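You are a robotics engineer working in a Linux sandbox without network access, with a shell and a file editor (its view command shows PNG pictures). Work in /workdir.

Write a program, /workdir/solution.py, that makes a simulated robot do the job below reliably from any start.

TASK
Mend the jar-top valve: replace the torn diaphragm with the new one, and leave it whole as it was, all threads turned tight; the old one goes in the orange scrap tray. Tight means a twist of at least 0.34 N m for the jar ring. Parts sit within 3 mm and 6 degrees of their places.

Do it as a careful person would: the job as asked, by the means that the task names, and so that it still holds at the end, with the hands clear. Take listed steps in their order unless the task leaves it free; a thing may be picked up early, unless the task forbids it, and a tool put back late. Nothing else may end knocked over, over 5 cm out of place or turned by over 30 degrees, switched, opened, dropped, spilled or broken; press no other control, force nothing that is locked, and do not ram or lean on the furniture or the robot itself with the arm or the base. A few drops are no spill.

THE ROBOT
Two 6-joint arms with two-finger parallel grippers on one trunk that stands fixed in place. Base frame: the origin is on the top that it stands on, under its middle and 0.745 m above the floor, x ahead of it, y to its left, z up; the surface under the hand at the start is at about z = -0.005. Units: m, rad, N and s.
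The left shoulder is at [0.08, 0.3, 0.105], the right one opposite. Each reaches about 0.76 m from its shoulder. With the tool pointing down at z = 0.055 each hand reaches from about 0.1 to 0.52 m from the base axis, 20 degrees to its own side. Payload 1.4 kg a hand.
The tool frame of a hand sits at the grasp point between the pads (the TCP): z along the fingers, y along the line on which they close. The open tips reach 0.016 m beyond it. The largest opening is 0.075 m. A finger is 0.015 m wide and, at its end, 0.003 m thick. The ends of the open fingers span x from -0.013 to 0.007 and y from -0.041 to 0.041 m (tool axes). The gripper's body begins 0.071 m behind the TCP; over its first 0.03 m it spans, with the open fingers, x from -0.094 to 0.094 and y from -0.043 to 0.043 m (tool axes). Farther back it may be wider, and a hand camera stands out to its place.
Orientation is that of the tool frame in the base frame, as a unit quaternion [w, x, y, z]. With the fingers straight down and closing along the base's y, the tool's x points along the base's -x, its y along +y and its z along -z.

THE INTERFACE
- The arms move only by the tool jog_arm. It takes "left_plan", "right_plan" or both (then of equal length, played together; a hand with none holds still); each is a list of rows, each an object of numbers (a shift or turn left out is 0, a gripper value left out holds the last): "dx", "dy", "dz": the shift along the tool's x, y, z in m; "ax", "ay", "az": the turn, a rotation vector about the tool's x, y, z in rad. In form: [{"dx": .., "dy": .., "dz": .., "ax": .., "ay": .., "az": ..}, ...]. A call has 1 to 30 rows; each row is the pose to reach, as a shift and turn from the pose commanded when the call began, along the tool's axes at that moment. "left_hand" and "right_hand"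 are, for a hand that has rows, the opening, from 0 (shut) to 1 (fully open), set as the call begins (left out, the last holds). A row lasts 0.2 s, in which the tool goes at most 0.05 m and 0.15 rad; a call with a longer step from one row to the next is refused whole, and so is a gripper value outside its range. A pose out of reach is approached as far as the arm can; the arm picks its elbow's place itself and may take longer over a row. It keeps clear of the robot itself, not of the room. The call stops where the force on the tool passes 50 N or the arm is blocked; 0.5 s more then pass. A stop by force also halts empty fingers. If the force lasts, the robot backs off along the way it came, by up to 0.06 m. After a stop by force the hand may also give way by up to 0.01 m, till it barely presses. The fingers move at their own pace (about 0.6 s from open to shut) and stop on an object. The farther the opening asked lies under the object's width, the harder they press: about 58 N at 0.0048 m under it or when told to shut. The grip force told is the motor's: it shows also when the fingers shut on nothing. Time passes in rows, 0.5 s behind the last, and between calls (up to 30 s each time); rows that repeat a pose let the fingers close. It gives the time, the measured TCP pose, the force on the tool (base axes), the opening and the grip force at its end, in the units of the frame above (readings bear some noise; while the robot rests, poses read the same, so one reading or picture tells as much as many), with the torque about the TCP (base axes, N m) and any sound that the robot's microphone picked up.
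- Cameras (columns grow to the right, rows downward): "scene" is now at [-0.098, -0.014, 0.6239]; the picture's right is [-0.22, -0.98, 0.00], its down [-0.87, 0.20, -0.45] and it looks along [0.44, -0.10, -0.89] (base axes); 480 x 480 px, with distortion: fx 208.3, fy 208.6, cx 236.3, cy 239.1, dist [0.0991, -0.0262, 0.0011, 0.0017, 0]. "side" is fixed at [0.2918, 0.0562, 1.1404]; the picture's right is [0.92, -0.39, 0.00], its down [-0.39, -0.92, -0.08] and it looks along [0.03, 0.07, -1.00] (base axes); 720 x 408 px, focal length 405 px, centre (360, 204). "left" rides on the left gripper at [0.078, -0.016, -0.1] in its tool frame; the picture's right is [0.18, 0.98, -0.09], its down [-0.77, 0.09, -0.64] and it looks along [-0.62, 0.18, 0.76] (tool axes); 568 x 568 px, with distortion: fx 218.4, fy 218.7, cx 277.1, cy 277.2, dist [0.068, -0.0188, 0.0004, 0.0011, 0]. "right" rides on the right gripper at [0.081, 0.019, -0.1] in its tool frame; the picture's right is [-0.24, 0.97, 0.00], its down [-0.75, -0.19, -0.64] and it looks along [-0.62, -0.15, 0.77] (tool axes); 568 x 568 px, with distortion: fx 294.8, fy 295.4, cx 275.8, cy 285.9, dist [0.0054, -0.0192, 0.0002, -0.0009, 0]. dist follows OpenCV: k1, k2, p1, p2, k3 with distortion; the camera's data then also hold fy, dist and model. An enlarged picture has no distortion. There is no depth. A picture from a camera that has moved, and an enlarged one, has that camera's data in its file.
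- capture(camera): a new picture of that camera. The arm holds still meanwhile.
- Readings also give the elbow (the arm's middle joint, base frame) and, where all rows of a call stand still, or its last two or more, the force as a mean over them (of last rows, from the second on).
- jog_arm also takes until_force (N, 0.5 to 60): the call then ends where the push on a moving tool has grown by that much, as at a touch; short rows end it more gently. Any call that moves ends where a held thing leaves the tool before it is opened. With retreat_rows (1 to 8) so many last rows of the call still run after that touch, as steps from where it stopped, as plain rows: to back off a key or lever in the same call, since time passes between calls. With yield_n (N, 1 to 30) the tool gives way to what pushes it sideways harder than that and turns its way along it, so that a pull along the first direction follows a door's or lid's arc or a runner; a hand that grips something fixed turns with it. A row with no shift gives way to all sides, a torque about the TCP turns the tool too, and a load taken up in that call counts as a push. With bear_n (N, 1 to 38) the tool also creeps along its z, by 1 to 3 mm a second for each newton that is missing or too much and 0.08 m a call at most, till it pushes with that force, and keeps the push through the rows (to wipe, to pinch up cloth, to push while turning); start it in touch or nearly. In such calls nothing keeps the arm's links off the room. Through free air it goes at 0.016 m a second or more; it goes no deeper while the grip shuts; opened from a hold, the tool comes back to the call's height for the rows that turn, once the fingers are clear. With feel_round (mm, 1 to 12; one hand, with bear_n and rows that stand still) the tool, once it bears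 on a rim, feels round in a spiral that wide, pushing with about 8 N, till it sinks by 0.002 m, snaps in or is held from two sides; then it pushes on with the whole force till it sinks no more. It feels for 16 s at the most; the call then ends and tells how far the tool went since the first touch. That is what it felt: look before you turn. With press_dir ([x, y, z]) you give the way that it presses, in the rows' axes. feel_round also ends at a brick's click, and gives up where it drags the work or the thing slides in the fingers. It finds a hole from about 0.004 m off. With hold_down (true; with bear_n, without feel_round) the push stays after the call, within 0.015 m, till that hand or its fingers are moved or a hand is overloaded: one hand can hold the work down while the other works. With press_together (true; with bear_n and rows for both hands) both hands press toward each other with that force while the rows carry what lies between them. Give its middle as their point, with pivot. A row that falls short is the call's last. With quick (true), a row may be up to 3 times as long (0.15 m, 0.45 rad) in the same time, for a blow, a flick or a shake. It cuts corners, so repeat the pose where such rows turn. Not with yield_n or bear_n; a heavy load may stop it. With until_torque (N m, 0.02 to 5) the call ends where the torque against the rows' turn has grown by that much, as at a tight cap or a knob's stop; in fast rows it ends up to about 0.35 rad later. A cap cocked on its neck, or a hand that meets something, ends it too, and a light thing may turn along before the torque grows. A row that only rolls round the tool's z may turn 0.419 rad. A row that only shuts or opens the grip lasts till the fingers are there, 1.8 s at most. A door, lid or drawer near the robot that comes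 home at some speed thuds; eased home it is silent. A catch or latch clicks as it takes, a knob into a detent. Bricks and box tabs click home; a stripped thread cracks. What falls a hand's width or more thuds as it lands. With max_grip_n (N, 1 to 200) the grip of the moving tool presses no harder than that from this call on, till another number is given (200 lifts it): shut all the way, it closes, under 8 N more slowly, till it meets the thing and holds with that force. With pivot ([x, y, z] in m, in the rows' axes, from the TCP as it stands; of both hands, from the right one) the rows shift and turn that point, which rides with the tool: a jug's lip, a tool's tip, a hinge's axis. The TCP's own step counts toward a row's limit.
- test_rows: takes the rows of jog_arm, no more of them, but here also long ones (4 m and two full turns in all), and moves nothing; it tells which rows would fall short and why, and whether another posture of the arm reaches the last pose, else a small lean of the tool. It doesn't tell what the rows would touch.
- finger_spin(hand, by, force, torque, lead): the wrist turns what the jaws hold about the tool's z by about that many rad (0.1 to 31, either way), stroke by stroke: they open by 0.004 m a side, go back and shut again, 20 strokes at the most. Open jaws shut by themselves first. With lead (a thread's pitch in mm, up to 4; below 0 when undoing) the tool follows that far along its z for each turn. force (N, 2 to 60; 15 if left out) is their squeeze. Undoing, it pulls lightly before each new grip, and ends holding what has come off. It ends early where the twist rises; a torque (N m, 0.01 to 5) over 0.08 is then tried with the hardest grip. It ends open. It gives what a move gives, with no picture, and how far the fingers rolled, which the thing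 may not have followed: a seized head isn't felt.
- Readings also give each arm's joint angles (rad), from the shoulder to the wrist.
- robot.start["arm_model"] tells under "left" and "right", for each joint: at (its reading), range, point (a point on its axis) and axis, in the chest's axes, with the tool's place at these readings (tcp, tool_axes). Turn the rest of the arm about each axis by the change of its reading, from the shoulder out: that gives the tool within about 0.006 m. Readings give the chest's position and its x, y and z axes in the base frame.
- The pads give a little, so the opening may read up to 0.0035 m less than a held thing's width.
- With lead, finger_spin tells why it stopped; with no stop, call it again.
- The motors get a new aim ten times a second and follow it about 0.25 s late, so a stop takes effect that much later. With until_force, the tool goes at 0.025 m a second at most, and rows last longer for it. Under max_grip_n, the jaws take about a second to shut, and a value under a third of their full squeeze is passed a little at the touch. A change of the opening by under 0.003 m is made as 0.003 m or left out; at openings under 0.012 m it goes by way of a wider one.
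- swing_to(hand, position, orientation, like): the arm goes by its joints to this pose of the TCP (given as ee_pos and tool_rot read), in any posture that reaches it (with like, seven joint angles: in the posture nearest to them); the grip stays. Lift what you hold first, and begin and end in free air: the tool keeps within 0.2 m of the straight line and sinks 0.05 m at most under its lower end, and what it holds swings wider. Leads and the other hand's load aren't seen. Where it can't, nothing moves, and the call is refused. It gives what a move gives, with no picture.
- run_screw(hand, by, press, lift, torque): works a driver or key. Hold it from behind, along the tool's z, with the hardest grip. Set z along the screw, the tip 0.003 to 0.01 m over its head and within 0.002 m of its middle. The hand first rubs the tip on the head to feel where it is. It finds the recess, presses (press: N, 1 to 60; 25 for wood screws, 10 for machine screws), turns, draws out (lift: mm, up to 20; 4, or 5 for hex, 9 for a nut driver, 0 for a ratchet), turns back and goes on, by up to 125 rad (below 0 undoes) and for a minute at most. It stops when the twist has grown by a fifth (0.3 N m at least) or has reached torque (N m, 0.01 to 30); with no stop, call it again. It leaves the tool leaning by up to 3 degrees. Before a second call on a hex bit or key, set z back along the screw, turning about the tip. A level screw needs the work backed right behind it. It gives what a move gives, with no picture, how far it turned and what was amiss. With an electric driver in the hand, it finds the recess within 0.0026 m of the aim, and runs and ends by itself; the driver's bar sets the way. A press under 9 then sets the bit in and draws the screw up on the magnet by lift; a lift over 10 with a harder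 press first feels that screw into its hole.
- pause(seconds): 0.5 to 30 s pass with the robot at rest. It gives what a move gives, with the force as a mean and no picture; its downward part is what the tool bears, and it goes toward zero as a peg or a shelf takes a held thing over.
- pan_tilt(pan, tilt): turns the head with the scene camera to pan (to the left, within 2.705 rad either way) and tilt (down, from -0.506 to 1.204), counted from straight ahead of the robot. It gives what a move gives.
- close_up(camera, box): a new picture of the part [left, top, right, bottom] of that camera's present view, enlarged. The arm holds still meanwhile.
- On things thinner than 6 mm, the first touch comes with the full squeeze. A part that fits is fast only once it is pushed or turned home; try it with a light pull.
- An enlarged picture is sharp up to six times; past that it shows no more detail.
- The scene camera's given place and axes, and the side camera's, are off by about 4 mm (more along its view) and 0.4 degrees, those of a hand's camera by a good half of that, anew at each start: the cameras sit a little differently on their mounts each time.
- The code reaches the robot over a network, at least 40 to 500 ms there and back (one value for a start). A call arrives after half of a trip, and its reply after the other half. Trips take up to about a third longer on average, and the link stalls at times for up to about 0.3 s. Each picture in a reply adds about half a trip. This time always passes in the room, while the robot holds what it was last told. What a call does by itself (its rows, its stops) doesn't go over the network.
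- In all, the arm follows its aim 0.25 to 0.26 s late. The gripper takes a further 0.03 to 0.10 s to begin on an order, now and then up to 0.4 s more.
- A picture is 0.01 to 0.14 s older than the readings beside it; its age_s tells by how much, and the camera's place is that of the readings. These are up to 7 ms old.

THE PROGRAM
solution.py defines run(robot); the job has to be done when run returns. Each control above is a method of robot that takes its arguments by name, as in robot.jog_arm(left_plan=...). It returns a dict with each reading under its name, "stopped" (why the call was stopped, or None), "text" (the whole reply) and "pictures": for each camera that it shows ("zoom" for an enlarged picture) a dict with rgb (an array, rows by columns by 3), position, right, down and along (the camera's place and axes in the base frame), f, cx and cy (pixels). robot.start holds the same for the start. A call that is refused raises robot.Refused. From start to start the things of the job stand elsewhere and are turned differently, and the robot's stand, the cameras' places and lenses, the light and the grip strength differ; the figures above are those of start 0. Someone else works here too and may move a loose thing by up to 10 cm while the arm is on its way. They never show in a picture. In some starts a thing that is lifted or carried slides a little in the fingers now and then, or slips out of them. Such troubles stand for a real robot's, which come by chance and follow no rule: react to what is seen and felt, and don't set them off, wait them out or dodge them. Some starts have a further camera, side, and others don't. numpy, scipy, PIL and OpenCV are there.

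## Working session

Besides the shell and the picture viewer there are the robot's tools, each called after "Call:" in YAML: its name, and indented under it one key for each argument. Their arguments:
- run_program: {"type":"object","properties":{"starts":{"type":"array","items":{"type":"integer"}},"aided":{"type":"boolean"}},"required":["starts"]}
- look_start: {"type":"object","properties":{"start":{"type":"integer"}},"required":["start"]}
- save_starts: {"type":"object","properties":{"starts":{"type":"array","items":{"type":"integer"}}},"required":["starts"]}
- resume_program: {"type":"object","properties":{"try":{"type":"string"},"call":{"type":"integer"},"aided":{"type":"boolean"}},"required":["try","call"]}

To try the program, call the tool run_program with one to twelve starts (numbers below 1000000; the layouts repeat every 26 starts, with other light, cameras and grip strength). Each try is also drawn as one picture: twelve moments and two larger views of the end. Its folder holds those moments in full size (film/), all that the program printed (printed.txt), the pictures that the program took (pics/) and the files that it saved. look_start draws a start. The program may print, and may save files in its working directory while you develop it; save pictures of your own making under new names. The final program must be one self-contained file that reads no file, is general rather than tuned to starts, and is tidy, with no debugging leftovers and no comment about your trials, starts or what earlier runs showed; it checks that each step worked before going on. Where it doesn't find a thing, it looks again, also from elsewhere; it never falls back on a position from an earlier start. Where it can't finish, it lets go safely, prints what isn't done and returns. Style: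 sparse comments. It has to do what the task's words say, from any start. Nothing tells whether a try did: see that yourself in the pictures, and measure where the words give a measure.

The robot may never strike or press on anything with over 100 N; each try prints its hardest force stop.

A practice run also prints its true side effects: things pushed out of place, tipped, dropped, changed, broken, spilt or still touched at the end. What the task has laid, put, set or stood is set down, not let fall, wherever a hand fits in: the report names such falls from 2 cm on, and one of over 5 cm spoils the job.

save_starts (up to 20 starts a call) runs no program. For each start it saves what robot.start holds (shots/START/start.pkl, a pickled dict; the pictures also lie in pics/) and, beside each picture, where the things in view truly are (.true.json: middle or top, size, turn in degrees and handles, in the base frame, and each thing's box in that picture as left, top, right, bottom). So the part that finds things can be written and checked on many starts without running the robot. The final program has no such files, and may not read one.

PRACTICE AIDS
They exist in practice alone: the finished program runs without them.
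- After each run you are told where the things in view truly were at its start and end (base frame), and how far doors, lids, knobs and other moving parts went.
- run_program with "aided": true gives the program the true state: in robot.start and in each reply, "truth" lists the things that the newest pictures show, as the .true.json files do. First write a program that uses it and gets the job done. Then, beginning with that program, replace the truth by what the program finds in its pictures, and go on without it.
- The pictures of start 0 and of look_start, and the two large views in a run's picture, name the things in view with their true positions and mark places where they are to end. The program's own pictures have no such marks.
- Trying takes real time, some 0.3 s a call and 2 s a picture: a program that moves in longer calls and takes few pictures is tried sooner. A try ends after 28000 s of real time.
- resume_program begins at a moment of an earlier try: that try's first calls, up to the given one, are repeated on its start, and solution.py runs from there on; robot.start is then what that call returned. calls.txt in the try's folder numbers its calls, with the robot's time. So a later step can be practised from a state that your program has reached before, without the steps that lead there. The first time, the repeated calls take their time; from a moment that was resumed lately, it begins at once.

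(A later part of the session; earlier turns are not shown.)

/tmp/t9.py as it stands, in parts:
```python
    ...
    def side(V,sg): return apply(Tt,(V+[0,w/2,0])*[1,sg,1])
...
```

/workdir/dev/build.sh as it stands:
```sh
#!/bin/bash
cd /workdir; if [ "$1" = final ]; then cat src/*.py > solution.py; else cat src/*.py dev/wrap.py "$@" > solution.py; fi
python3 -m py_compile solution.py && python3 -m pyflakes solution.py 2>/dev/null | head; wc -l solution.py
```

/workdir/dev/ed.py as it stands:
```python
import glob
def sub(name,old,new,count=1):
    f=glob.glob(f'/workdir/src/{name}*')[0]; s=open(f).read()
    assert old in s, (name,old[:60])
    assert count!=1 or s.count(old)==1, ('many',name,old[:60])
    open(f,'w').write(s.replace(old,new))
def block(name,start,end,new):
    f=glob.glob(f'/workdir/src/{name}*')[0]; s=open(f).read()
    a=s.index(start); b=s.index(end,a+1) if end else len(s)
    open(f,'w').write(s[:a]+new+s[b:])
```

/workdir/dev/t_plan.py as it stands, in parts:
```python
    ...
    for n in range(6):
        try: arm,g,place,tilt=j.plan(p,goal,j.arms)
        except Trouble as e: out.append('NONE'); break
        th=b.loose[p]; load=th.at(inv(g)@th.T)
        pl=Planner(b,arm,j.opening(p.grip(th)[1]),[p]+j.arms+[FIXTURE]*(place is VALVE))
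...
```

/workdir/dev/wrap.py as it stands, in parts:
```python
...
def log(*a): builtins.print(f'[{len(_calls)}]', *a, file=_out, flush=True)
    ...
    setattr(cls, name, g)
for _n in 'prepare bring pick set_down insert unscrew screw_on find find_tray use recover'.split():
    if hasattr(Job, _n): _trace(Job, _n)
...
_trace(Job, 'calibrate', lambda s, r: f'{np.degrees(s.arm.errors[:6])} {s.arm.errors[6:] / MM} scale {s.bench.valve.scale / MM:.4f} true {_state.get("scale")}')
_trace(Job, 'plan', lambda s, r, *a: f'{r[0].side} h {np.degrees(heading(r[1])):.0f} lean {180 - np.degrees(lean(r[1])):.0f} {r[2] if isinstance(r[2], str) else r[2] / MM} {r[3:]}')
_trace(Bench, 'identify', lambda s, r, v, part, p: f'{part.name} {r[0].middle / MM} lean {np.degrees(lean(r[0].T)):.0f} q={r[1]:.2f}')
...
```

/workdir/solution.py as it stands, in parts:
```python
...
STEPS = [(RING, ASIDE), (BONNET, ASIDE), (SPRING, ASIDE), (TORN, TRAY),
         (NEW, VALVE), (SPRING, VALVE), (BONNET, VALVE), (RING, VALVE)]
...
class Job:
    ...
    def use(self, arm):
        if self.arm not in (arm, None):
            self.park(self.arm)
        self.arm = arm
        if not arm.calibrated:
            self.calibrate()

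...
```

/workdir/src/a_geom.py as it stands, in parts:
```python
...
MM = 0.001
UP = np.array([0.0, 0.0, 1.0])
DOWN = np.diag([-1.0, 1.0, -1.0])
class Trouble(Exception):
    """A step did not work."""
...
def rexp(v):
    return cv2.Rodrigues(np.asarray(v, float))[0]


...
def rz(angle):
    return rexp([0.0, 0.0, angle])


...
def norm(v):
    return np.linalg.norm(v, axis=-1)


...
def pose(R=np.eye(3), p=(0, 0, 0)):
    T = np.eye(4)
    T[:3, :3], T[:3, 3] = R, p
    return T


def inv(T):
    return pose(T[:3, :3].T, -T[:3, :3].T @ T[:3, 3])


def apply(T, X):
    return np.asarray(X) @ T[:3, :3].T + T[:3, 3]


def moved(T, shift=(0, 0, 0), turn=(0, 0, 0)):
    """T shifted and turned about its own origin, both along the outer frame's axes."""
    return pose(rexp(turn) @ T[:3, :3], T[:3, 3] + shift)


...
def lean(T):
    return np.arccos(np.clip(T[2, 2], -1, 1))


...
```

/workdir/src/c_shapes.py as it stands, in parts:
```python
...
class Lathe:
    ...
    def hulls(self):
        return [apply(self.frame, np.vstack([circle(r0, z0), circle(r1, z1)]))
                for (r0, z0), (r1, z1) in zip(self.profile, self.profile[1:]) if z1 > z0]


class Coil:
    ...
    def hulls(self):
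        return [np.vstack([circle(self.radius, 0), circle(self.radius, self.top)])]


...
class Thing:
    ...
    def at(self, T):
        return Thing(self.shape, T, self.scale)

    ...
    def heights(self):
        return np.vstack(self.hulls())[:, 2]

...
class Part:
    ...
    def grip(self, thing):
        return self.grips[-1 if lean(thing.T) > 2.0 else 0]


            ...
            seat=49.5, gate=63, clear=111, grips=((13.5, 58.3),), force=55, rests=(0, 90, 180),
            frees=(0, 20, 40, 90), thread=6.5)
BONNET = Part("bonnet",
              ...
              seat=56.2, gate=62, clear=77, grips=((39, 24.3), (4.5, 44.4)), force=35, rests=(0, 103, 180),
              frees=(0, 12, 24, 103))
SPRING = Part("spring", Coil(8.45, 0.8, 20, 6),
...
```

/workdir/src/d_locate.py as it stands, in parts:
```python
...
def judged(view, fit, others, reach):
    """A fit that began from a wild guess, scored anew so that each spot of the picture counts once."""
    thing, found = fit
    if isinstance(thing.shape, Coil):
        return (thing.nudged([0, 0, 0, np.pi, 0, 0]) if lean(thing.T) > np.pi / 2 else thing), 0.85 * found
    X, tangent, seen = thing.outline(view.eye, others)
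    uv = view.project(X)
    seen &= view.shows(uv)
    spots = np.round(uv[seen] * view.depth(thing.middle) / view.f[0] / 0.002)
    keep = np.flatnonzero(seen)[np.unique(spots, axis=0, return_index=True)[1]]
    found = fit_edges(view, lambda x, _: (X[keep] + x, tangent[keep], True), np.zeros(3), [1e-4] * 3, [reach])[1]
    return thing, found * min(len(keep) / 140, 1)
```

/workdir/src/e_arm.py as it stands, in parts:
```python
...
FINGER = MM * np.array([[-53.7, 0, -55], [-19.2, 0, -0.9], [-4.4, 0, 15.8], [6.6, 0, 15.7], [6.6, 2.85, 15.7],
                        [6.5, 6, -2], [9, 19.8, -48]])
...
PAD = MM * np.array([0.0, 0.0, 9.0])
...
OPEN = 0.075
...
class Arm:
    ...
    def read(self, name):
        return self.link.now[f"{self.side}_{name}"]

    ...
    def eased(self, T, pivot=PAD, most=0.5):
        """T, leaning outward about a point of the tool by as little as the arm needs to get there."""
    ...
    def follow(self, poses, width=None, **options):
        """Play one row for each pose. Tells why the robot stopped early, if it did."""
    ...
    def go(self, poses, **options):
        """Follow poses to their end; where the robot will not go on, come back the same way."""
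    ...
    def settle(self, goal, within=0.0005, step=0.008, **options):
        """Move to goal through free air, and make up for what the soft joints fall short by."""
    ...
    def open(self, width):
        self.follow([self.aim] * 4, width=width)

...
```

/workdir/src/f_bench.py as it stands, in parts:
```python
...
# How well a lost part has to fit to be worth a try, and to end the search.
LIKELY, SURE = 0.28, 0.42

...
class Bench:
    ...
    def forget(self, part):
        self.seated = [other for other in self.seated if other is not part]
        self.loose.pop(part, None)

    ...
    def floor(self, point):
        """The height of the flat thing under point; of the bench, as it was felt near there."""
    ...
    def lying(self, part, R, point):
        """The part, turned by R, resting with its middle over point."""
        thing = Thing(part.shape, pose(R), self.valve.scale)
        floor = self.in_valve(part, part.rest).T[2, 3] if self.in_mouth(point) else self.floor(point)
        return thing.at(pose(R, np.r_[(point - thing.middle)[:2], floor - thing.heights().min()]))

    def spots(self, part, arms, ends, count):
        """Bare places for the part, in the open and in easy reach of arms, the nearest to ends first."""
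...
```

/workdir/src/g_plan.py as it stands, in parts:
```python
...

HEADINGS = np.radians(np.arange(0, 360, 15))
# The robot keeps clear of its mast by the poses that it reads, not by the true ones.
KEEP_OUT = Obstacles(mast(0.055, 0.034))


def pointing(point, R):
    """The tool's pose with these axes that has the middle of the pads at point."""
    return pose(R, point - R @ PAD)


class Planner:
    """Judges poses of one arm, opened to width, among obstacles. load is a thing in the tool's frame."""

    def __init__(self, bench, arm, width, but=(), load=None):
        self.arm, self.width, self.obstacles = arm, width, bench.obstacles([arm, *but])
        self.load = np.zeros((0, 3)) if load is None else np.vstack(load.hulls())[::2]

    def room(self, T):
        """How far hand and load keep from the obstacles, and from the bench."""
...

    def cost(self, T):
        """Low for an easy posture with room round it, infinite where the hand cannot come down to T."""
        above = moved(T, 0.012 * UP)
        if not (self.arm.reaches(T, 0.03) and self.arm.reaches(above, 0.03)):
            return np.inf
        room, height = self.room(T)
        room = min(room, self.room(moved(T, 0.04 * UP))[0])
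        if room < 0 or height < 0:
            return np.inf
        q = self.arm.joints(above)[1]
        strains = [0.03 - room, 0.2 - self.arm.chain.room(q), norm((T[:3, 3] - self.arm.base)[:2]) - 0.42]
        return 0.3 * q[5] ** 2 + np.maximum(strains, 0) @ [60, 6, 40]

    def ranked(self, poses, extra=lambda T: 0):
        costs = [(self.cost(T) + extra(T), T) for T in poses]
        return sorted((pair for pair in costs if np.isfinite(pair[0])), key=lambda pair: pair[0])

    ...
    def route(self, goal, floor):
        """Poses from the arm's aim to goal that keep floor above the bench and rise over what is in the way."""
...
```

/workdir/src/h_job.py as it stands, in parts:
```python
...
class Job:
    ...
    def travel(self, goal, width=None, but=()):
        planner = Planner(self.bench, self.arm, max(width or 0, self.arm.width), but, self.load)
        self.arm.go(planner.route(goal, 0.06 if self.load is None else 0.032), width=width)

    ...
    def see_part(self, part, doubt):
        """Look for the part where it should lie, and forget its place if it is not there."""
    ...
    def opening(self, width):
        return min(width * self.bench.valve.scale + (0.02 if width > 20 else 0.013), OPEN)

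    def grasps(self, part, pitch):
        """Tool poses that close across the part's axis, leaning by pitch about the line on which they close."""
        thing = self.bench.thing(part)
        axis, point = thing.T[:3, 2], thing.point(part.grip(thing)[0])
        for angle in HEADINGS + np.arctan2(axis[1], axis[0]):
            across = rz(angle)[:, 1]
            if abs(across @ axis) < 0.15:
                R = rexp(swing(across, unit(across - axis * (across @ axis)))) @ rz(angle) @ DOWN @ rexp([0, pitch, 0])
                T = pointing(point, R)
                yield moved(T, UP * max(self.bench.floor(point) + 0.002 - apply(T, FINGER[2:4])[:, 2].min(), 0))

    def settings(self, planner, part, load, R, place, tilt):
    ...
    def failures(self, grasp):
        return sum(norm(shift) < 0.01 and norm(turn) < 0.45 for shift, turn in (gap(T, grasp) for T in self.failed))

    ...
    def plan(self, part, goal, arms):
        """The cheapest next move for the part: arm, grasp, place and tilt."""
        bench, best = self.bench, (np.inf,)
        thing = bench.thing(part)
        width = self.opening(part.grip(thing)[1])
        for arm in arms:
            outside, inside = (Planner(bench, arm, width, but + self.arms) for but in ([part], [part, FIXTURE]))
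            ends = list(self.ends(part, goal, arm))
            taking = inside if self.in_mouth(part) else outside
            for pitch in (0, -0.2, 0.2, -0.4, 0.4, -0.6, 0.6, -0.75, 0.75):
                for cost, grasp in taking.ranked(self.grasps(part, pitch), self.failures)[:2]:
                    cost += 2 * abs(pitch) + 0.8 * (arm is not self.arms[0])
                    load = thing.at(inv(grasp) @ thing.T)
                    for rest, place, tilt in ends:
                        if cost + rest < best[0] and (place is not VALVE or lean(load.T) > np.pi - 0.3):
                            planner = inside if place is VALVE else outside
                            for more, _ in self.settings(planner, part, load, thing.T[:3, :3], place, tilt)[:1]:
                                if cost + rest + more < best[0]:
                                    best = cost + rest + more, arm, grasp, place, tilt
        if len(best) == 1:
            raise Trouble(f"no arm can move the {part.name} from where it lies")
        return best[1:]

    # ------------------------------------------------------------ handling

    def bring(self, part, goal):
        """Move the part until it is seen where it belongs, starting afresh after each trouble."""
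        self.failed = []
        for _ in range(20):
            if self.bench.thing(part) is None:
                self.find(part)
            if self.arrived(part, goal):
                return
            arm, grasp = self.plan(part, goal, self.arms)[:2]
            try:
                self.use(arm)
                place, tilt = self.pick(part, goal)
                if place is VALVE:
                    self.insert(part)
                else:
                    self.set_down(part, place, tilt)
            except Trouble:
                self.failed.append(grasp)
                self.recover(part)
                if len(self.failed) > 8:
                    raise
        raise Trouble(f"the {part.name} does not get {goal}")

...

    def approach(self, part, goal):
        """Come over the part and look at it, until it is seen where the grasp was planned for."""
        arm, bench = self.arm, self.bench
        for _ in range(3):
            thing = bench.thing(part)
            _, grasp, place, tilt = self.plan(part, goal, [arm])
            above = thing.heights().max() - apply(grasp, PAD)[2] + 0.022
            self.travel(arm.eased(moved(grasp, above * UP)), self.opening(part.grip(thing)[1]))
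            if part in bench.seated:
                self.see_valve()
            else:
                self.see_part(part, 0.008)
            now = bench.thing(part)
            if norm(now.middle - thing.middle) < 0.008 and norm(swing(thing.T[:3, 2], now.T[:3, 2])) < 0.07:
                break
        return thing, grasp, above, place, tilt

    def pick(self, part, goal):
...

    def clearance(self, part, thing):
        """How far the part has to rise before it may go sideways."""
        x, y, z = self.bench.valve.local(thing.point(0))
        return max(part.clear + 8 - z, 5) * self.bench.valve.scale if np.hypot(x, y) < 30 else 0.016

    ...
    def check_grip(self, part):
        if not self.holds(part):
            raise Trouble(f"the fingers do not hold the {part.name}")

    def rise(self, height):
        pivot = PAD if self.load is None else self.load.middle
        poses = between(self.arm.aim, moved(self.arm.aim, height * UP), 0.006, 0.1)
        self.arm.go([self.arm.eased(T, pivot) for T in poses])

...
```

View /tmp/a.png

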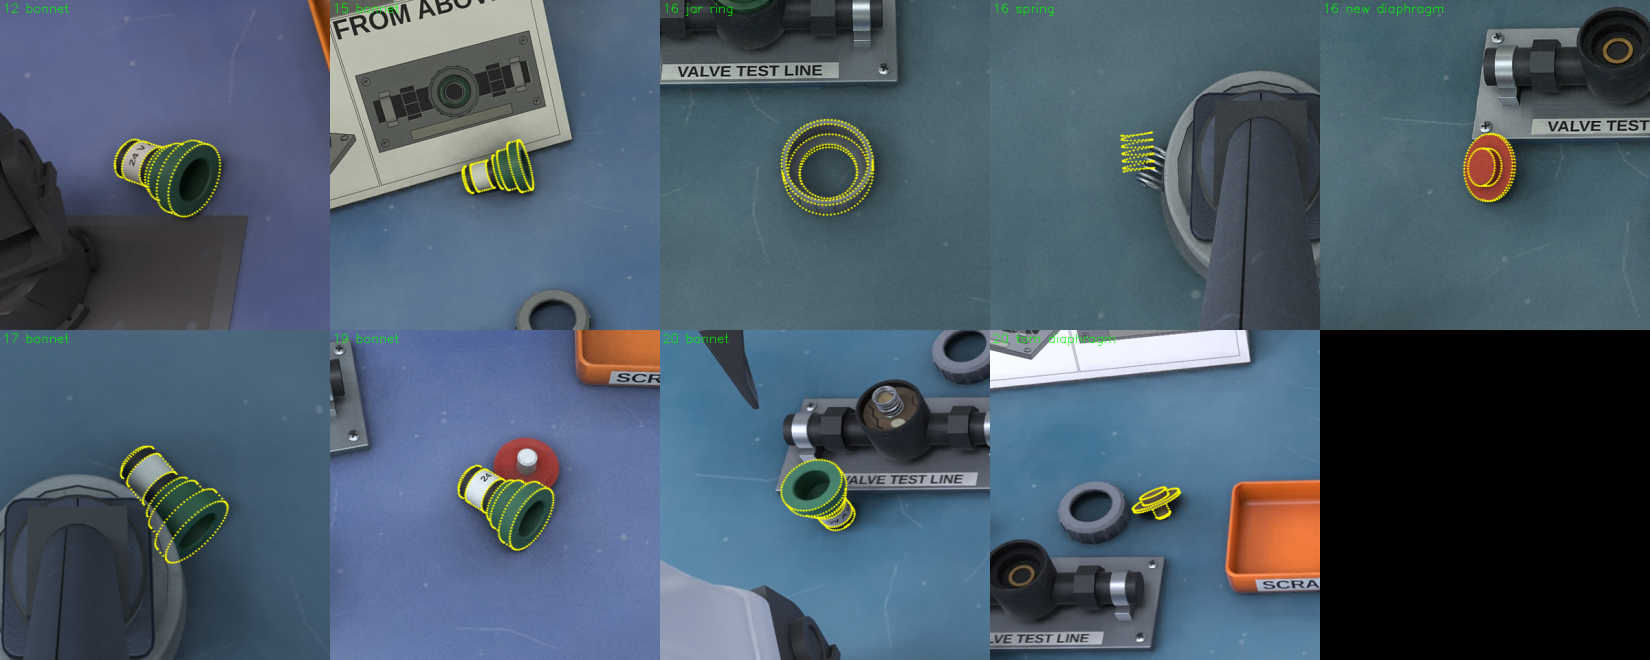

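```bash
cd /workdir/dev && python3 - <<'E'
from ed import *
sub('d','min(len(keep) / 140, 1)','min(len(keep) / (0.3 * len(X)), 1)')
sub('f','LIKELY, SURE = 0.28, 0.42','LIKELY, SURE = 0.28, 0.44')
sub('c','frees=(0, 20, 40, 90), thread','frees=(0, 20, 40, 90, 98, 180), thread')
sub('c','frees=(0, 12, 24, 103))','frees=(0, 12, 24, 103, 135))')
sub('g','HEADINGS = np.radians(np.arange(0, 360, 15))\n','HEADINGS = np.radians(np.arange(0, 360, 15))\nPITCHES = (0, -0.2, 0.2, -0.4, 0.4, -0.6, 0.6, -0.75, 0.75)\n')
block('g','def pointing(','class Planner','''def pointing(point, R, floor):
    """The tool's pose with these axes that has the middle of the pads at point, or as low as the floor lets it."""
    T = pose(R, point - R @ PAD)
    return moved(T, UP * max(floor + 0.002 - apply(T, FINGER[2:4])[:, 2].min(), 0))


''')
sub('h','''                T = pointing(point, R)
                yield moved(T, UP * max(self.bench.floor(point) + 0.002 - apply(T, FINGER[2:4])[:, 2].min(), 0))
''','''                yield pointing(point, R, self.bench.floor(point))
''')
sub('h','''            for pitch in (0, -0.2, 0.2, -0.4, 0.4, -0.6, 0.6, -0.75, 0.75):
                for cost, grasp in taking.ranked(self.grasps(part, pitch), self.failures)[:2]:
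''','''            for pitch in PITCHES:
                grasps = taking.ranked(self.grasps(part, pitch), self.failures)
                for cost, grasp in grasps[:2] + grasps[3::3]:
''')
sub('h','''        """The cheapest next move for the part: arm, grasp, place and tilt."""''','''        """The cheapest next move for the part, if there is one: arm, grasp, place and tilt."""''')
sub('h','''        if len(best) == 1:
            raise Trouble(f"no arm can move the {part.name} from where it lies")
        return best[1:]
''','''        return best[1:]

    def plan_pinch(self, part):
        """Any way at all to take the part between the fingers: arm, grasp and opening."""
        thing, options = self.bench.thing(part), []
        for arm in self.arms:
            planner = Planner(self.bench, arm, OPEN, [part] + self.arms)
            for angle, pitch in product(HEADINGS, PITCHES):
                R = rz(angle) @ DOWN @ rexp([0, pitch, 0])
                across = (np.vstack(thing.hulls()) - thing.middle) @ R[:, 1]
                point = thing.middle + R[:, 1] * (across.max() + across.min()) / 2
                grasp, planner.width = pointing(point, R, self.bench.floor(point)), min(np.ptp(across) + 0.009, OPEN)
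                options.append((planner.cost(grasp) + 2 * abs(pitch) + self.failures(grasp), arm, grasp, planner.width))
        best = min(options, key=lambda option: option[0])
        if best[0] == np.inf:
            raise Trouble(f"no hand gets at the {part.name} where it lies")
        return best[1:]
''')
sub('h','''            arm, grasp = self.plan(part, goal, self.arms)[:2]
            try:
                self.use(arm)
                place, tilt = self.pick(part, goal)
''','''            planned = self.plan(part, goal, self.arms)
            arm, grasp, *more = planned or self.plan_pinch(part)
            try:
                self.use(arm)
                place, tilt = self.pick(part, goal) if planned else self.pinch(part, grasp, *more)
''')
sub('h','''            _, grasp, place, tilt = self.plan(part, goal, [arm])
            above = thing.heights().max() - apply(grasp, PAD)[2] + 0.022
            self.travel(arm.eased(moved(grasp, above * UP)), self.opening(part.grip(thing)[1]))
''','''            planned = self.plan(part, goal, [self.arm])
            if not planned:
                raise Trouble(f"the hand does not get at the {part.name}")
            _, grasp, place, tilt = planned
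            above = self.hover(thing, grasp, self.opening(part.grip(thing)[1]))
''')
sub('h','''        """Come over the part and look at it, until it is seen where the grasp was planned for."""
        arm, bench = self.arm, self.bench
''','''        """Come over the part and look at it, until it is seen where the grasp was planned for."""
        bench = self.bench
''')
sub('h','''    def approach(self, part, goal):
''','''    def hover(self, thing, grasp, width):
        """Bring the open hand over the grasp, clear of the thing; tells by how much."""
        above = thing.heights().max() - apply(grasp, PAD)[2] + 0.022
        self.travel(self.arm.eased(moved(grasp, above * UP)), width)
        return above

    def approach(self, part, goal):
''')
sub('h','''    def clearance(self, part, thing):
''','''    def pinch(self, part, grasp, width):
        """Lift the part out of a tight corner, to be put down in the open as it lies."""
        arm, bench = self.arm, self.bench
        before = bench.thing(part)
        self.hover(before, grasp, width)
        self.see_part(part, 0.008)
        thing = bench.thing(part)
        arm.settle(moved(grasp, thing.middle - before.middle), 0.001)
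        arm.grip(part.force)
        bench.forget(part)
        self.load, self.width = thing.at(inv(arm.tool) @ thing.T), max(arm.width / thing.scale, 8)
        self.rise(0.016)
        self.check_grip(part)
        return bench.spots(part, [arm], [thing.middle, bench.valve.middle], 1)[0], lean(thing.T)

    def clearance(self, part, thing):
''')
s=open('t_plan.py').read()
s=s.replace('''        try: arm,g,place,tilt=j.plan(p,goal,j.arms)
        except Trouble as e: out.append('NONE'); break
''','''        r=j.plan(p,goal,j.arms)
        if not r:
            try: arm,g,w=j.plan_pinch(p); out.append(f'PINCH {arm.side[0]} {180-np.degrees(lean(g)):.0f} {w/MM:.0f}')
            except Trouble: out.append('NONE'); break
            th=b.loose[p]; b.loose[p]=b.lying(p,th.T[:3,:3],b.spots(p,[arm],[th.middle,b.valve.middle],1)[0]); continue
        arm,g,place,tilt=r
''')
open('t_plan.py','w').write(s)
E
export OMP_NUM_THREADS=1 OPENBLAS_NUM_THREADS=1; L="bon12 bon15 bon17 bon19 bon20 jar16 new16 spr16 tor20 new15 jar21 bon13 bon16"; (timeout 560 python3 t_plan.py 0 $L > /tmp/o0 & timeout 560 python3 t_plan.py 1 $L > /tmp/o1; wait); echo; sort /tmp/o0 /tmp/o1
```

```text
bon 12 103 PINCH l 11 68|l 23>56 t24|l 0>0 valve 2s
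bon 13 103 l 11>13 t103|l 34>57 t12|l 0>0 valve 3s
bon 15 103 NONE 0s
bon 16 103 l 23>57 t24|l 0>0 valve 3s
bon 17 103 PINCH r 34 66|l 0>1 t103|l 34>57 t12|l 0>0 valve 6s
bon 19 103 PINCH l 0 74|l 0>0 t103|l 23>56 t24|l 0>0 valve 5s
bon 20 180 l 0>45 t135|l 23>56 t24|l 0>0 valve 11s
jar 16 180 r 43>46 t98|l 0>50 t40|l 0>0 valve 19s
jar 21 177 r 34>46 t98|r 11>39 t40|l 0>0 valve 8s
new 15 142 l 0>0 t140|l 0>0 t140|l 34>46 t60|l 23>13 valve 5s
new 16 141 PINCH l 0 47|r 34>46 t60|r 23>13 valve 3s
spr 16 90 PINCH l 34 35|l 11>49 t22|l 0>0 valve 6s
tor 20 141 PINCH l 0 44|l 0>0  tray 1s
```

```bash
cd /workdir/dev && python3 - <<'E'
from ed import *
sub('g','''    def cost(self, T):
''','''    def cost(self, T, least_room=0.0):
''')
sub('g','if room < 0 or height < 0:','if room < least_room or height < 0:')
sub('h','''                options.append((planner.cost(grasp) + 2 * abs(pitch) + self.failures(grasp), arm, grasp, planner.width))
''','''                cost = min(planner.cost(grasp), planner.cost(grasp, -0.012) + 5)
                options.append((cost + 2 * abs(pitch) + self.failures(grasp), arm, grasp, planner.width))
''')
s=open('wrap.py').read()
s=s.replace("lambda s, r, *a: f'{r[0].side} h","lambda s, r, *a: r and f'{r[0].side} h").replace("use recover'","use recover pinch'")
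open('wrap.py','w').write(s)
E
cat > x_drop2.py <<'E'

_rng = np.random.default_rng()
_todo = {STEPS[i] for i in _rng.choice(8, 2, replace=False, p=np.array([2, 2, 2, 2, 4, 2, 2, 2]) / 18)}
_travel, _bring = Job.travel, Job.bring
def _b(self, part, goal): _state['step'] = (part, goal); return _bring(self, part, goal)
def _t(self, goal, width=None, but=()):
    if self.load is not None and _state['step'] in _todo:
        _todo.remove(_state['step']); arm = self.arm
        poses = Planner(self.bench, arm, arm.width, (), self.load).route(goal, 0.032)
        ok = [i for i, T in enumerate(poses[:-3]) if norm((T[:3, 3] - self.bench.valve.middle)[:2]) > 0.004 and T[2, 3] > 0.06 and i] or [2]
        n = _rng.choice(ok)
        arm.go(poses[:n]); arm.follow(poses[n:n + 4], width=min(arm.width + 0.02, OPEN)); arm.follow([arm.aim] * 4, width=0)
        log('TROUBLE DROPPED', _state['step'][0].name, _state['step'][1]); raise Trouble('left the tool')
    return _travel(self, goal, width, but)
Job.travel, Job.bring = _t, _b
E
python3 t_plan.py 1 bon15; cd ..; dev/build.sh dev/x_drop2.py
```

```text
bon 15 103 PINCH l 23 68|l 43>36 t24|l 0>0 valve 3s
1822 solution.py
```

Call:
run_program:
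  starts: [12,13,15,16,17,19,21,22]
  aided: true

```text
start 12: the program ran to its end; ended at 2318 s after 1188 calls; force stops 0; side effects: none; picture: runs/023_start12/film.png
truly, at the start (base frame, m): new diaphragm middle [0.331, -0.036, 0.011], turned 74.0 degrees; valve bonnet middle [0.338, 0.191, 0.078], turned -103.0 degrees; jar ring middle [0.338, 0.191, 0.057], turned -103.0 degrees; orange scrap tray top [0.208, 0.106, 0.003], turned -158.0 degrees; scrap tray middle [0.208, 0.106, 0.014], turned -158.0 degrees; leaflet middle [0.624, 0.056, 0.139], turned -95.0 degrees
truly, at the end (base frame, m): new diaphragm middle [0.338, 0.19, 0.055], turned 159.0 degrees; valve spring middle [0.339, 0.19, 0.062], turned -123.0 degrees; valve bonnet middle [0.189, 0.326, 0.016], turned -150.0 degrees; jar ring middle [0.338, 0.191, 0.057], turned -21.0 degrees; torn diaphragm middle [0.21, 0.103, 0.015], turned -134.0 degrees; orange scrap tray top [0.208, 0.106, 0.003], turned -158.0 degrees; scrap tray middle [0.208, 0.106, 0.014], turned -158.0 degrees

start 13: the program ran to its end; ended at 1641 s after 399 calls; force stops 0; side effects: vr torn was dropped, not set down; vr diaphragm was dropped, not set down; picture: runs/023_start13/film.png
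truly, at the start (base frame, m): new diaphragm middle [0.243, -0.093, 0.003], turned 30.0 degrees; valve bonnet middle [0.256, 0.09, 0.075], turned -105.0 degrees; jar ring middle [0.256, 0.09, 0.053], turned -64.0 degrees; orange scrap tray top [0.194, -0.218, -0.005], turned -100.0 degrees; scrap tray middle [0.194, -0.218, 0.005], turned -100.0 degrees; leaflet middle [0.56, 0.053, 0.123], turned -114.0 degrees
truly, at the end (base frame, m): new diaphragm middle [0.06, 0.165, 0.005], turned 90.0 degrees; valve spring middle [0.356, 0.145, 0.001], turned -105.0 degrees; valve bonnet middle [0.076, -0.043, 0.009], turned -65.0 degrees; jar ring middle [0.123, 0.121, 0.001], turned -98.0 degrees; torn diaphragm middle [0.187, -0.388, 0.003], turned 144.0 degrees; orange scrap tray top [0.194, -0.219, -0.005], turned -100.0 degrees; scrap tray middle [0.194, -0.219, 0.005], turned -100.0 degrees; leaflet middle [0.56, 0.053, 0.123], turned -114.0 degrees
Stopped: an arm fell short. Not done: torn diaphragm into the scrap tray; new diaphragm into the valve; spring into the valve; bonnet into the valve; jar ring into the valve

start 15: the program ran to its end; ended at 819 s after 446 calls; force stops 0; side effects: none; picture: runs/023_start15/film.png
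truly, at the start (base frame, m): new diaphragm middle [0.122, 0.024, 0.003], turned -70.0 degrees; valve bonnet middle [0.225, 0.186, 0.073], turned -80.0 degrees; jar ring middle [0.225, 0.186, 0.053], turned 150.0 degrees; orange scrap tray top [0.294, -0.131, -0.004], turned -85.0 degrees; leaflet middle [0.499, 0.285, 0.135], turned -68.0 degrees; scrap tray middle [0.294, -0.131, 0.007], turned -85.0 degrees
truly, at the end (base frame, m): new diaphragm middle [0.226, 0.186, 0.05], turned -54.0 degrees; valve bonnet middle [0.225, 0.186, 0.073], turned -80.0 degrees; jar ring middle [0.225, 0.186, 0.051], turned -47.0 degrees; torn diaphragm middle [0.292, -0.133, 0.007], turned -155.0 degrees; orange scrap tray top [0.294, -0.131, -0.004], turned -85.0 degrees; leaflet middle [0.499, 0.285, 0.135], turned -68.0 degrees; scrap tray middle [0.294, -0.131, 0.007], turned -85.0 degrees

start 16: the program ran to its end; ended at 938 s after 525 calls; force stops 0; side effects: none; picture: runs/023_start16/film.png
truly, at the start (base frame, m): new diaphragm middle [0.152, 0.178, 0.006], turned 0.0 degrees; valve bonnet middle [0.287, 0.086, 0.077], turned -89.0 degrees; jar ring middle [0.287, 0.086, 0.054], turned -89.0 degrees; orange scrap tray top [0.314, -0.205, -0.002], turned -93.0 degrees; leaflet middle [0.509, 0.182, 0.124], turned -92.0 degrees; scrap tray middle [0.314, -0.205, 0.009], turned -93.0 degrees
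truly, at the end (base frame, m): new diaphragm middle [0.287, 0.086, 0.053], turned -30.0 degrees; valve bonnet middle [0.287, 0.086, 0.077], turned 30.0 degrees; jar ring middle [0.287, 0.086, 0.054], turned -92.0 degrees; torn diaphragm middle [0.313, -0.207, 0.01], turned -135.0 degrees; orange scrap tray top [0.314, -0.205, -0.002], turned -93.0 degrees; scrap tray middle [0.314, -0.205, 0.009], turned -93.0 degrees; leaflet middle [0.52, 0.184, 0.124], turned -89.0 degrees

start 17: the program ran to its end; ended at 711 s after 479 calls; force stops 0; side effects: none; picture: runs/023_start17/film.png
truly, at the start (base frame, m): new diaphragm middle [0.383, 0.154, 0.001], turned 101.0 degrees; valve bonnet middle [0.272, 0.117, 0.068], turned -95.0 degrees; jar ring middle [0.272, 0.117, 0.048], turned 26.0 degrees; orange scrap tray top [0.264, -0.177, -0.006], turned -92.0 degrees; scrap tray middle [0.264, -0.177, 0.005], turned -92.0 degrees; leaflet middle [0.559, 0.102, 0.132], turned -97.0 degrees
truly, at the end (base frame, m): new diaphragm middle [0.273, 0.116, 0.046], turned 79.0 degrees; valve bonnet middle [0.272, 0.117, 0.068], turned 100.0 degrees; jar ring middle [0.272, 0.117, 0.047], turned -58.0 degrees; torn diaphragm middle [0.265, -0.177, 0.005], turned -155.0 degrees; orange scrap tray top [0.264, -0.177, -0.006], turned -92.0 degrees; scrap tray middle [0.264, -0.177, 0.005], turned -92.0 degrees; leaflet middle [0.559, 0.102, 0.132], turned -97.0 degrees

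start 19: the program ran to its end; ended at 854 s after 508 calls; force stops 0; side effects: none; picture: runs/023_start19/film.png
truly, at the start (base frame, m): new diaphragm middle [0.234, -0.043, 0.006], turned 108.0 degrees; valve bonnet middle [0.279, 0.183, 0.081], turned -79.0 degrees; jar ring middle [0.279, 0.183, 0.057], turned -79.0 degrees; orange scrap tray top [0.353, -0.144, -0.003], turned -92.0 degrees; scrap tray middle [0.353, -0.144, 0.008], turned -92.0 degrees; leaflet middle [0.587, 0.176, 0.121], turned -59.0 degrees
truly, at the end (base frame, m): new diaphragm middle [0.279, 0.183, 0.056], turned 138.0 degrees; valve bonnet middle [0.279, 0.183, 0.081], turned 42.0 degrees; jar ring middle [0.279, 0.183, 0.057], turned -83.0 degrees; torn diaphragm middle [0.352, -0.146, 0.01], turned -138.0 degrees; orange scrap tray top [0.353, -0.144, -0.003], turned -92.0 degrees; scrap tray middle [0.353, -0.144, 0.008], turned -92.0 degrees; leaflet middle [0.587, 0.176, 0.121], turned -59.0 degrees

start 21: the program ran to its end; ended at 1033 s after 582 calls; force stops 0; side effects: none; picture: runs/023_start21/film.png
truly, at the start (base frame, m): new diaphragm middle [0.129, 0.001, 0.005], turned 57.0 degrees; valve bonnet middle [0.337, 0.046, 0.081], turned -94.0 degrees; jar ring middle [0.337, 0.046, 0.057], turned -94.0 degrees; orange scrap tray top [0.223, -0.165, -0.004], turned -106.0 degrees; scrap tray middle [0.223, -0.165, 0.007], turned -106.0 degrees; leaflet middle [0.552, -0.033, 0.124], turned -109.0 degrees
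truly, at the end (base frame, m): new diaphragm middle [0.337, 0.045, 0.056], turned 175.0 degrees; valve bonnet middle [0.337, 0.046, 0.081], turned -98.0 degrees; jar ring middle [0.337, 0.046, 0.057], turned -35.0 degrees; torn diaphragm middle [0.223, -0.164, 0.009], turned -157.0 degrees; orange scrap tray top [0.223, -0.165, -0.004], turned -106.0 degrees; scrap tray middle [0.223, -0.165, 0.007], turned -106.0 degrees

start 22: the program ran to its end; ended at 1142 s after 601 calls; force stops 0; side effects: none; picture: runs/023_start22/film.png
truly, at the start (base frame, m): new diaphragm middle [0.094, 0.05, 0.011], turned -14.0 degrees; valve bonnet middle [0.288, 0.191, 0.084], turned -87.0 degrees; jar ring middle [0.288, 0.191, 0.061], turned -87.0 degrees; orange scrap tray top [0.328, -0.122, 0.003], turned -83.0 degrees; leaflet middle [0.535, 0.251, 0.136], turned -76.0 degrees; scrap tray middle [0.328, -0.122, 0.013], turned -83.0 degrees
truly, at the end (base frame, m): new diaphragm middle [0.289, 0.191, 0.059], turned 0.0 degrees; valve bonnet middle [0.289, 0.192, 0.084], turned -134.0 degrees; jar ring middle [0.288, 0.191, 0.061], turned -30.0 degrees; torn diaphragm middle [0.326, -0.122, 0.015], turned -87.0 degrees; orange scrap tray top [0.328, -0.122, 0.003], turned -83.0 degrees; scrap tray middle [0.328, -0.122, 0.013], turned -83.0 degrees; leaflet middle [0.535, 0.251, 0.136], turned -76.0 degrees
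```

```bash
cd /workdir && cat > dev/sum.sh <<'E'
#!/bin/bash
# short digest of runs
for d in "$@"; do echo "== $d"; grep -h "TROUBLE\|CRASH\|Error\|PRINT\|!!\|identify\|END\|pinch" $d/out.txt | grep -v "torque grew\|None thud\|^\[[0-9]\] < identify\|in .* left the tool" | sed 's/< identify [a-z ]*/id /; s/\.[0-9]\b//g; s/  */ /g' | cut -c1-150 | awk '/ id /{n++; if(n>1 && $0!~/q=0.[4-9]/) {skip++; next}} !/ id /{n=0} {if(skip) printf "(+%d) ",skip; skip=0; print}'; done
E
dev/sum.sh runs/023_*
```

```text
== runs/023_start12
[187] TROUBLE DROPPED new diaphragm into the valve
[191] id [359 64 6] lean 0 q=0.62 (2.3s)
[243] TROUBLE in pick the spring is not where it was
[247] id [276 122 3] lean 87 q=0.46 (3.5s)
[247] > pinch spring 
[249] TROUBLE in pinch the spring is not where it was
[253] id [132 215 5] lean 63 q=0.29 (15.5s)
(+10) [270] id [445 229 4] lean 2 q=0.65 (4.4s)
[367] TROUBLE DROPPED jar ring into the valve
[371] id [393 356 4] lean 179 q=0.42 (11.7s)
(+5) [380] id [394 359 2] lean 180 q=0.53 (2.6s)
[565] TROUBLE in insert the jar ring does not go home
[727] TROUBLE in insert the jar ring does not go home
[882] TROUBLE in insert the jar ring does not go home
[908] TROUBLE in insert the jar ring is not seen in the fingers
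[938] TROUBLE in insert the jar ring is not seen in the fingers
[941] TROUBLE in set_down the jar ring is not seen in the fingers
[946] id [253 228 3] lean 177 q=0.41 (15.2s)
(+2) [952] id [253 230 3] lean 180 q=0.48 (3.1s)
[975] TROUBLE in set_down the jar ring is not where it was
[979] id [192 339. 23] lean 80 q=0.12 (14.7s)
[980] id [260 296 3] lean 17 q=0.48 (14.4s)
[988] TROUBLE in pick the jar ring is not where it was
[992] id [130 329 15] lean 116 q=0.23 (14.3s)
(+1) [994] id [260 298 3] lean 177 q=0.40 (14.0s)
[998] id [261 299 3] lean 179 q=0.50 (3.3s)
[1188] END time 2317 cpu 612
== runs/023_start13
[113] TROUBLE DROPPED bonnet out of the valve
[117] id [ 27 -14 24] lean 66 q=0.10 (9.9s)
[118] id [ 69 -45. 11] lean 104 q=0.56 (2.8s)
[168] TROUBLE DROPPED torn diaphragm into the scrap tray
[172] id [ 221 -126 5] lean 162 q=0.56 (2.5s)
[182] TROUBLE in pick the fingers do not hold the torn diaphragm
[186] id [ 218. -129 5] lean 141 q=0.50 (2.5s)
[186] > pinch torn diaphragm 
[194] TROUBLE in set_down the torn diaphragm is not seen in the fingers
[197] TROUBLE in set_down the torn diaphragm is not seen in the fingers
[202] id [ 32 -20. 13] lean 32 q=0.20 (8.6s)
(+2) [209] id [ 47 175 18] lean 106 q=0.42 (8.6s)
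(+1) [211] id [238 -91 9] lean 1 q=0.50 (2.2s)
[211] > pinch torn diaphragm 
[220] TROUBLE in set_down the torn diaphragm is not seen in the fingers
[223] TROUBLE in set_down the torn diaphragm is not seen in the fingers
[228] id [ 30 -20 11] lean 33 q=0.25 (8.5s)
(+3) [236] id [ 50 185 18] lean 73 q=0.41 (9.4s)
(+2) [247] id [ 57 177 14] lean 106 q=0.41 (9.3s)
(+4) [260] id [ 44 176 16] lean 106 q=0.40 (9.4s)
(+2) [263] id [423 168 6] lean 120 q=0.45 (2.0s)
[265] TROUBLE in pick the torn diaphragm is not where it was
[269] id [318 137 15] lean 55 q=0.32 (10.3s)
(+3) [277] id [ 46 176 17] lean 106 q=0.41 (9.7s)
(+3) [289] id [ 50 184. 22] lean 73 q=0.43 (9.2s)
(+6) [304] id [ 49 176 16] lean 106 q=0.42 (9.8s)
(+3) [308] id [422 168. 6] lean 120 q=0.42 (8.2s)
(+3) [314] id [309 142 21] lean 90 q=0.43 (9.0s)
(+1) [316] id [305 129. 25] lean 90 q=0.40 (8.5s)
(+8) [326] TROUBLE in pick the torn diaphragm is not where it was
[330] id [296 136 31] lean 54 q=0.22 (11.7s)
(+2) [337] id [ 48. 176 16] lean 106 q=0.43 (11.6s)
(+1) [347] id [ 46 176 15] lean 106 q=0.41 (11.2s)
(+5) [361] id [ 63 180 3] lean 106 q=0.41 (12.2s)
[362] id [ 443 -198 1] lean 122 q=0.40 (10.4s)
(+2) [365] id [425 173 -1] lean 120 q=0.41 (10.1s)
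(+2) [370] id [310 147 15] lean 90 q=0.42 (13.0s)
(+1) [372] id [311. 148 23] lean 90 q=0.43 (12.3s)
(+10) [387] TROUBLE in pick the hand does not get at the torn diaphragm
[389] > pinch torn diaphragm 
[390] !! jog_arm None None REACH
[391] TROUBLE in pinch an arm fell short
[393] > pinch torn diaphragm 
[394] !! jog_arm None None REACH
[395] TROUBLE in pinch an arm fell short
[397] !! jog_arm None None REACH
[397] PRINT Stopped: an arm fell short. Not done: torn diaphragm into the scrap tray; new diaphragm into the valve; spring into the valve; bonnet into
[399] END time 1641 cpu 970
== runs/023_start15
[91] TROUBLE DROPPED bonnet out of the valve
[95] id [117 35 25] lean 13 q=0.14 (9.9s)
(+3) [102] id [419. 119. 30] lean 25 q=0.57 (9.0s)
[310] TROUBLE DROPPED jar ring into the valve
[314] id [51 23 19] lean 34 q=0.17 (9.1s)
(+3) [321] id [422 68 3] lean 0 q=0.52 (2.6s)
[446] END time 818 cpu 146
== runs/023_start16
[222] TROUBLE DROPPED spring into the valve
[226] id [390 -3 6. ] lean 2 q=0.72 (3.7s)
[228] > pinch spring 
[299] TROUBLE DROPPED bonnet into the valve
[303] id [347 63 11. ] lean 104 q=0.46 (2.6s)
[303] > pinch bonnet 
[340] TROUBLE in set_down the bonnet is not where it was
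[344] id [12 19 13] lean 89 q=0.13 (10.2s)
[345] id [192 -43 27] lean 1 q=0.49 (3.1s)
[525] END time 937 cpu 86
== runs/023_start17
[93] TROUBLE DROPPED bonnet out of the valve
[97] id [28 -5 26] lean 65 q=0.09 (9.7s)
(+1) [99] id [163 68 11] lean 103 q=0.51 (2.6s)
[174] TROUBLE DROPPED new diaphragm into the valve
[178] id [325 127 6] lean 5 q=0.62 (2.4s)
[252] > pinch bonnet 
[274] !! jog_arm None None REACH
[275] !! jog_arm None None REACH
[276] !! jog_arm None None REACH
[277] !! jog_arm None None REACH
[278] !! jog_arm None None REACH
[280] !! jog_arm None None REACH
[281] !! jog_arm None None REACH
[282] !! jog_arm None None REACH
[283] !! jog_arm None None REACH
[284] !! jog_arm None None REACH
[479] END time 710 cpu 89
== runs/023_start19
[232] TROUBLE DROPPED spring into the valve
[236] id [316 91 4] lean 74 q=0.40 (13.8s)
[240] id [476 128 5] lean 10 q=0.41 (13.5s)
[241] id [111 659 9] lean 40 q=0.42 (13.9s)
(+1) [243] id [475 128 5] lean 11 q=0.42 (13.7s)
(+2) [248] id [471 126 5] lean 1 q=0.72 (3.4s)
[296] TROUBLE DROPPED bonnet into the valve
[300] id [220 102. 11] lean 104 q=0.51 (3.0s)
[508] END time 854 cpu 163
== runs/023_start21
[191] TROUBLE DROPPED new diaphragm into the valve
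[195] id [164 8 9] lean 0 q=0.62 (2.4s)
[333] TROUBLE DROPPED jar ring into the valve
[337] id [236 158 4] lean 5 q=0.42 (9.6s)
[342] id [233 156 7] lean 178 q=0.49 (2.0s)
[438] TROUBLE in pick the jar ring is not where it was
[442] id [228 55. 6] lean 1 q=0.44 (3.1s)
[582] END time 1033 cpu 123
== runs/023_start22
[127] TROUBLE DROPPED spring out of the valve
[131] id [406. 125 4] lean 90 q=0.57 (3.8s)
[325] TROUBLE in insert the spring does not go home
[390] TROUBLE DROPPED bonnet into the valve
[394] id [204 124. 11] lean 104 q=0.53 (3.2s)
[394] > pinch bonnet 
[401] TROUBLE in set_down the bonnet is not seen in the fingers
[404] TROUBLE in set_down the bonnet is not seen in the fingers
[409] id [136 117 15] lean 176 q=0.21 (12.0s)
[410] id [209 69 13] lean 104 q=0.46 (3.2s)
[601] END time 1141 cpu 112
```

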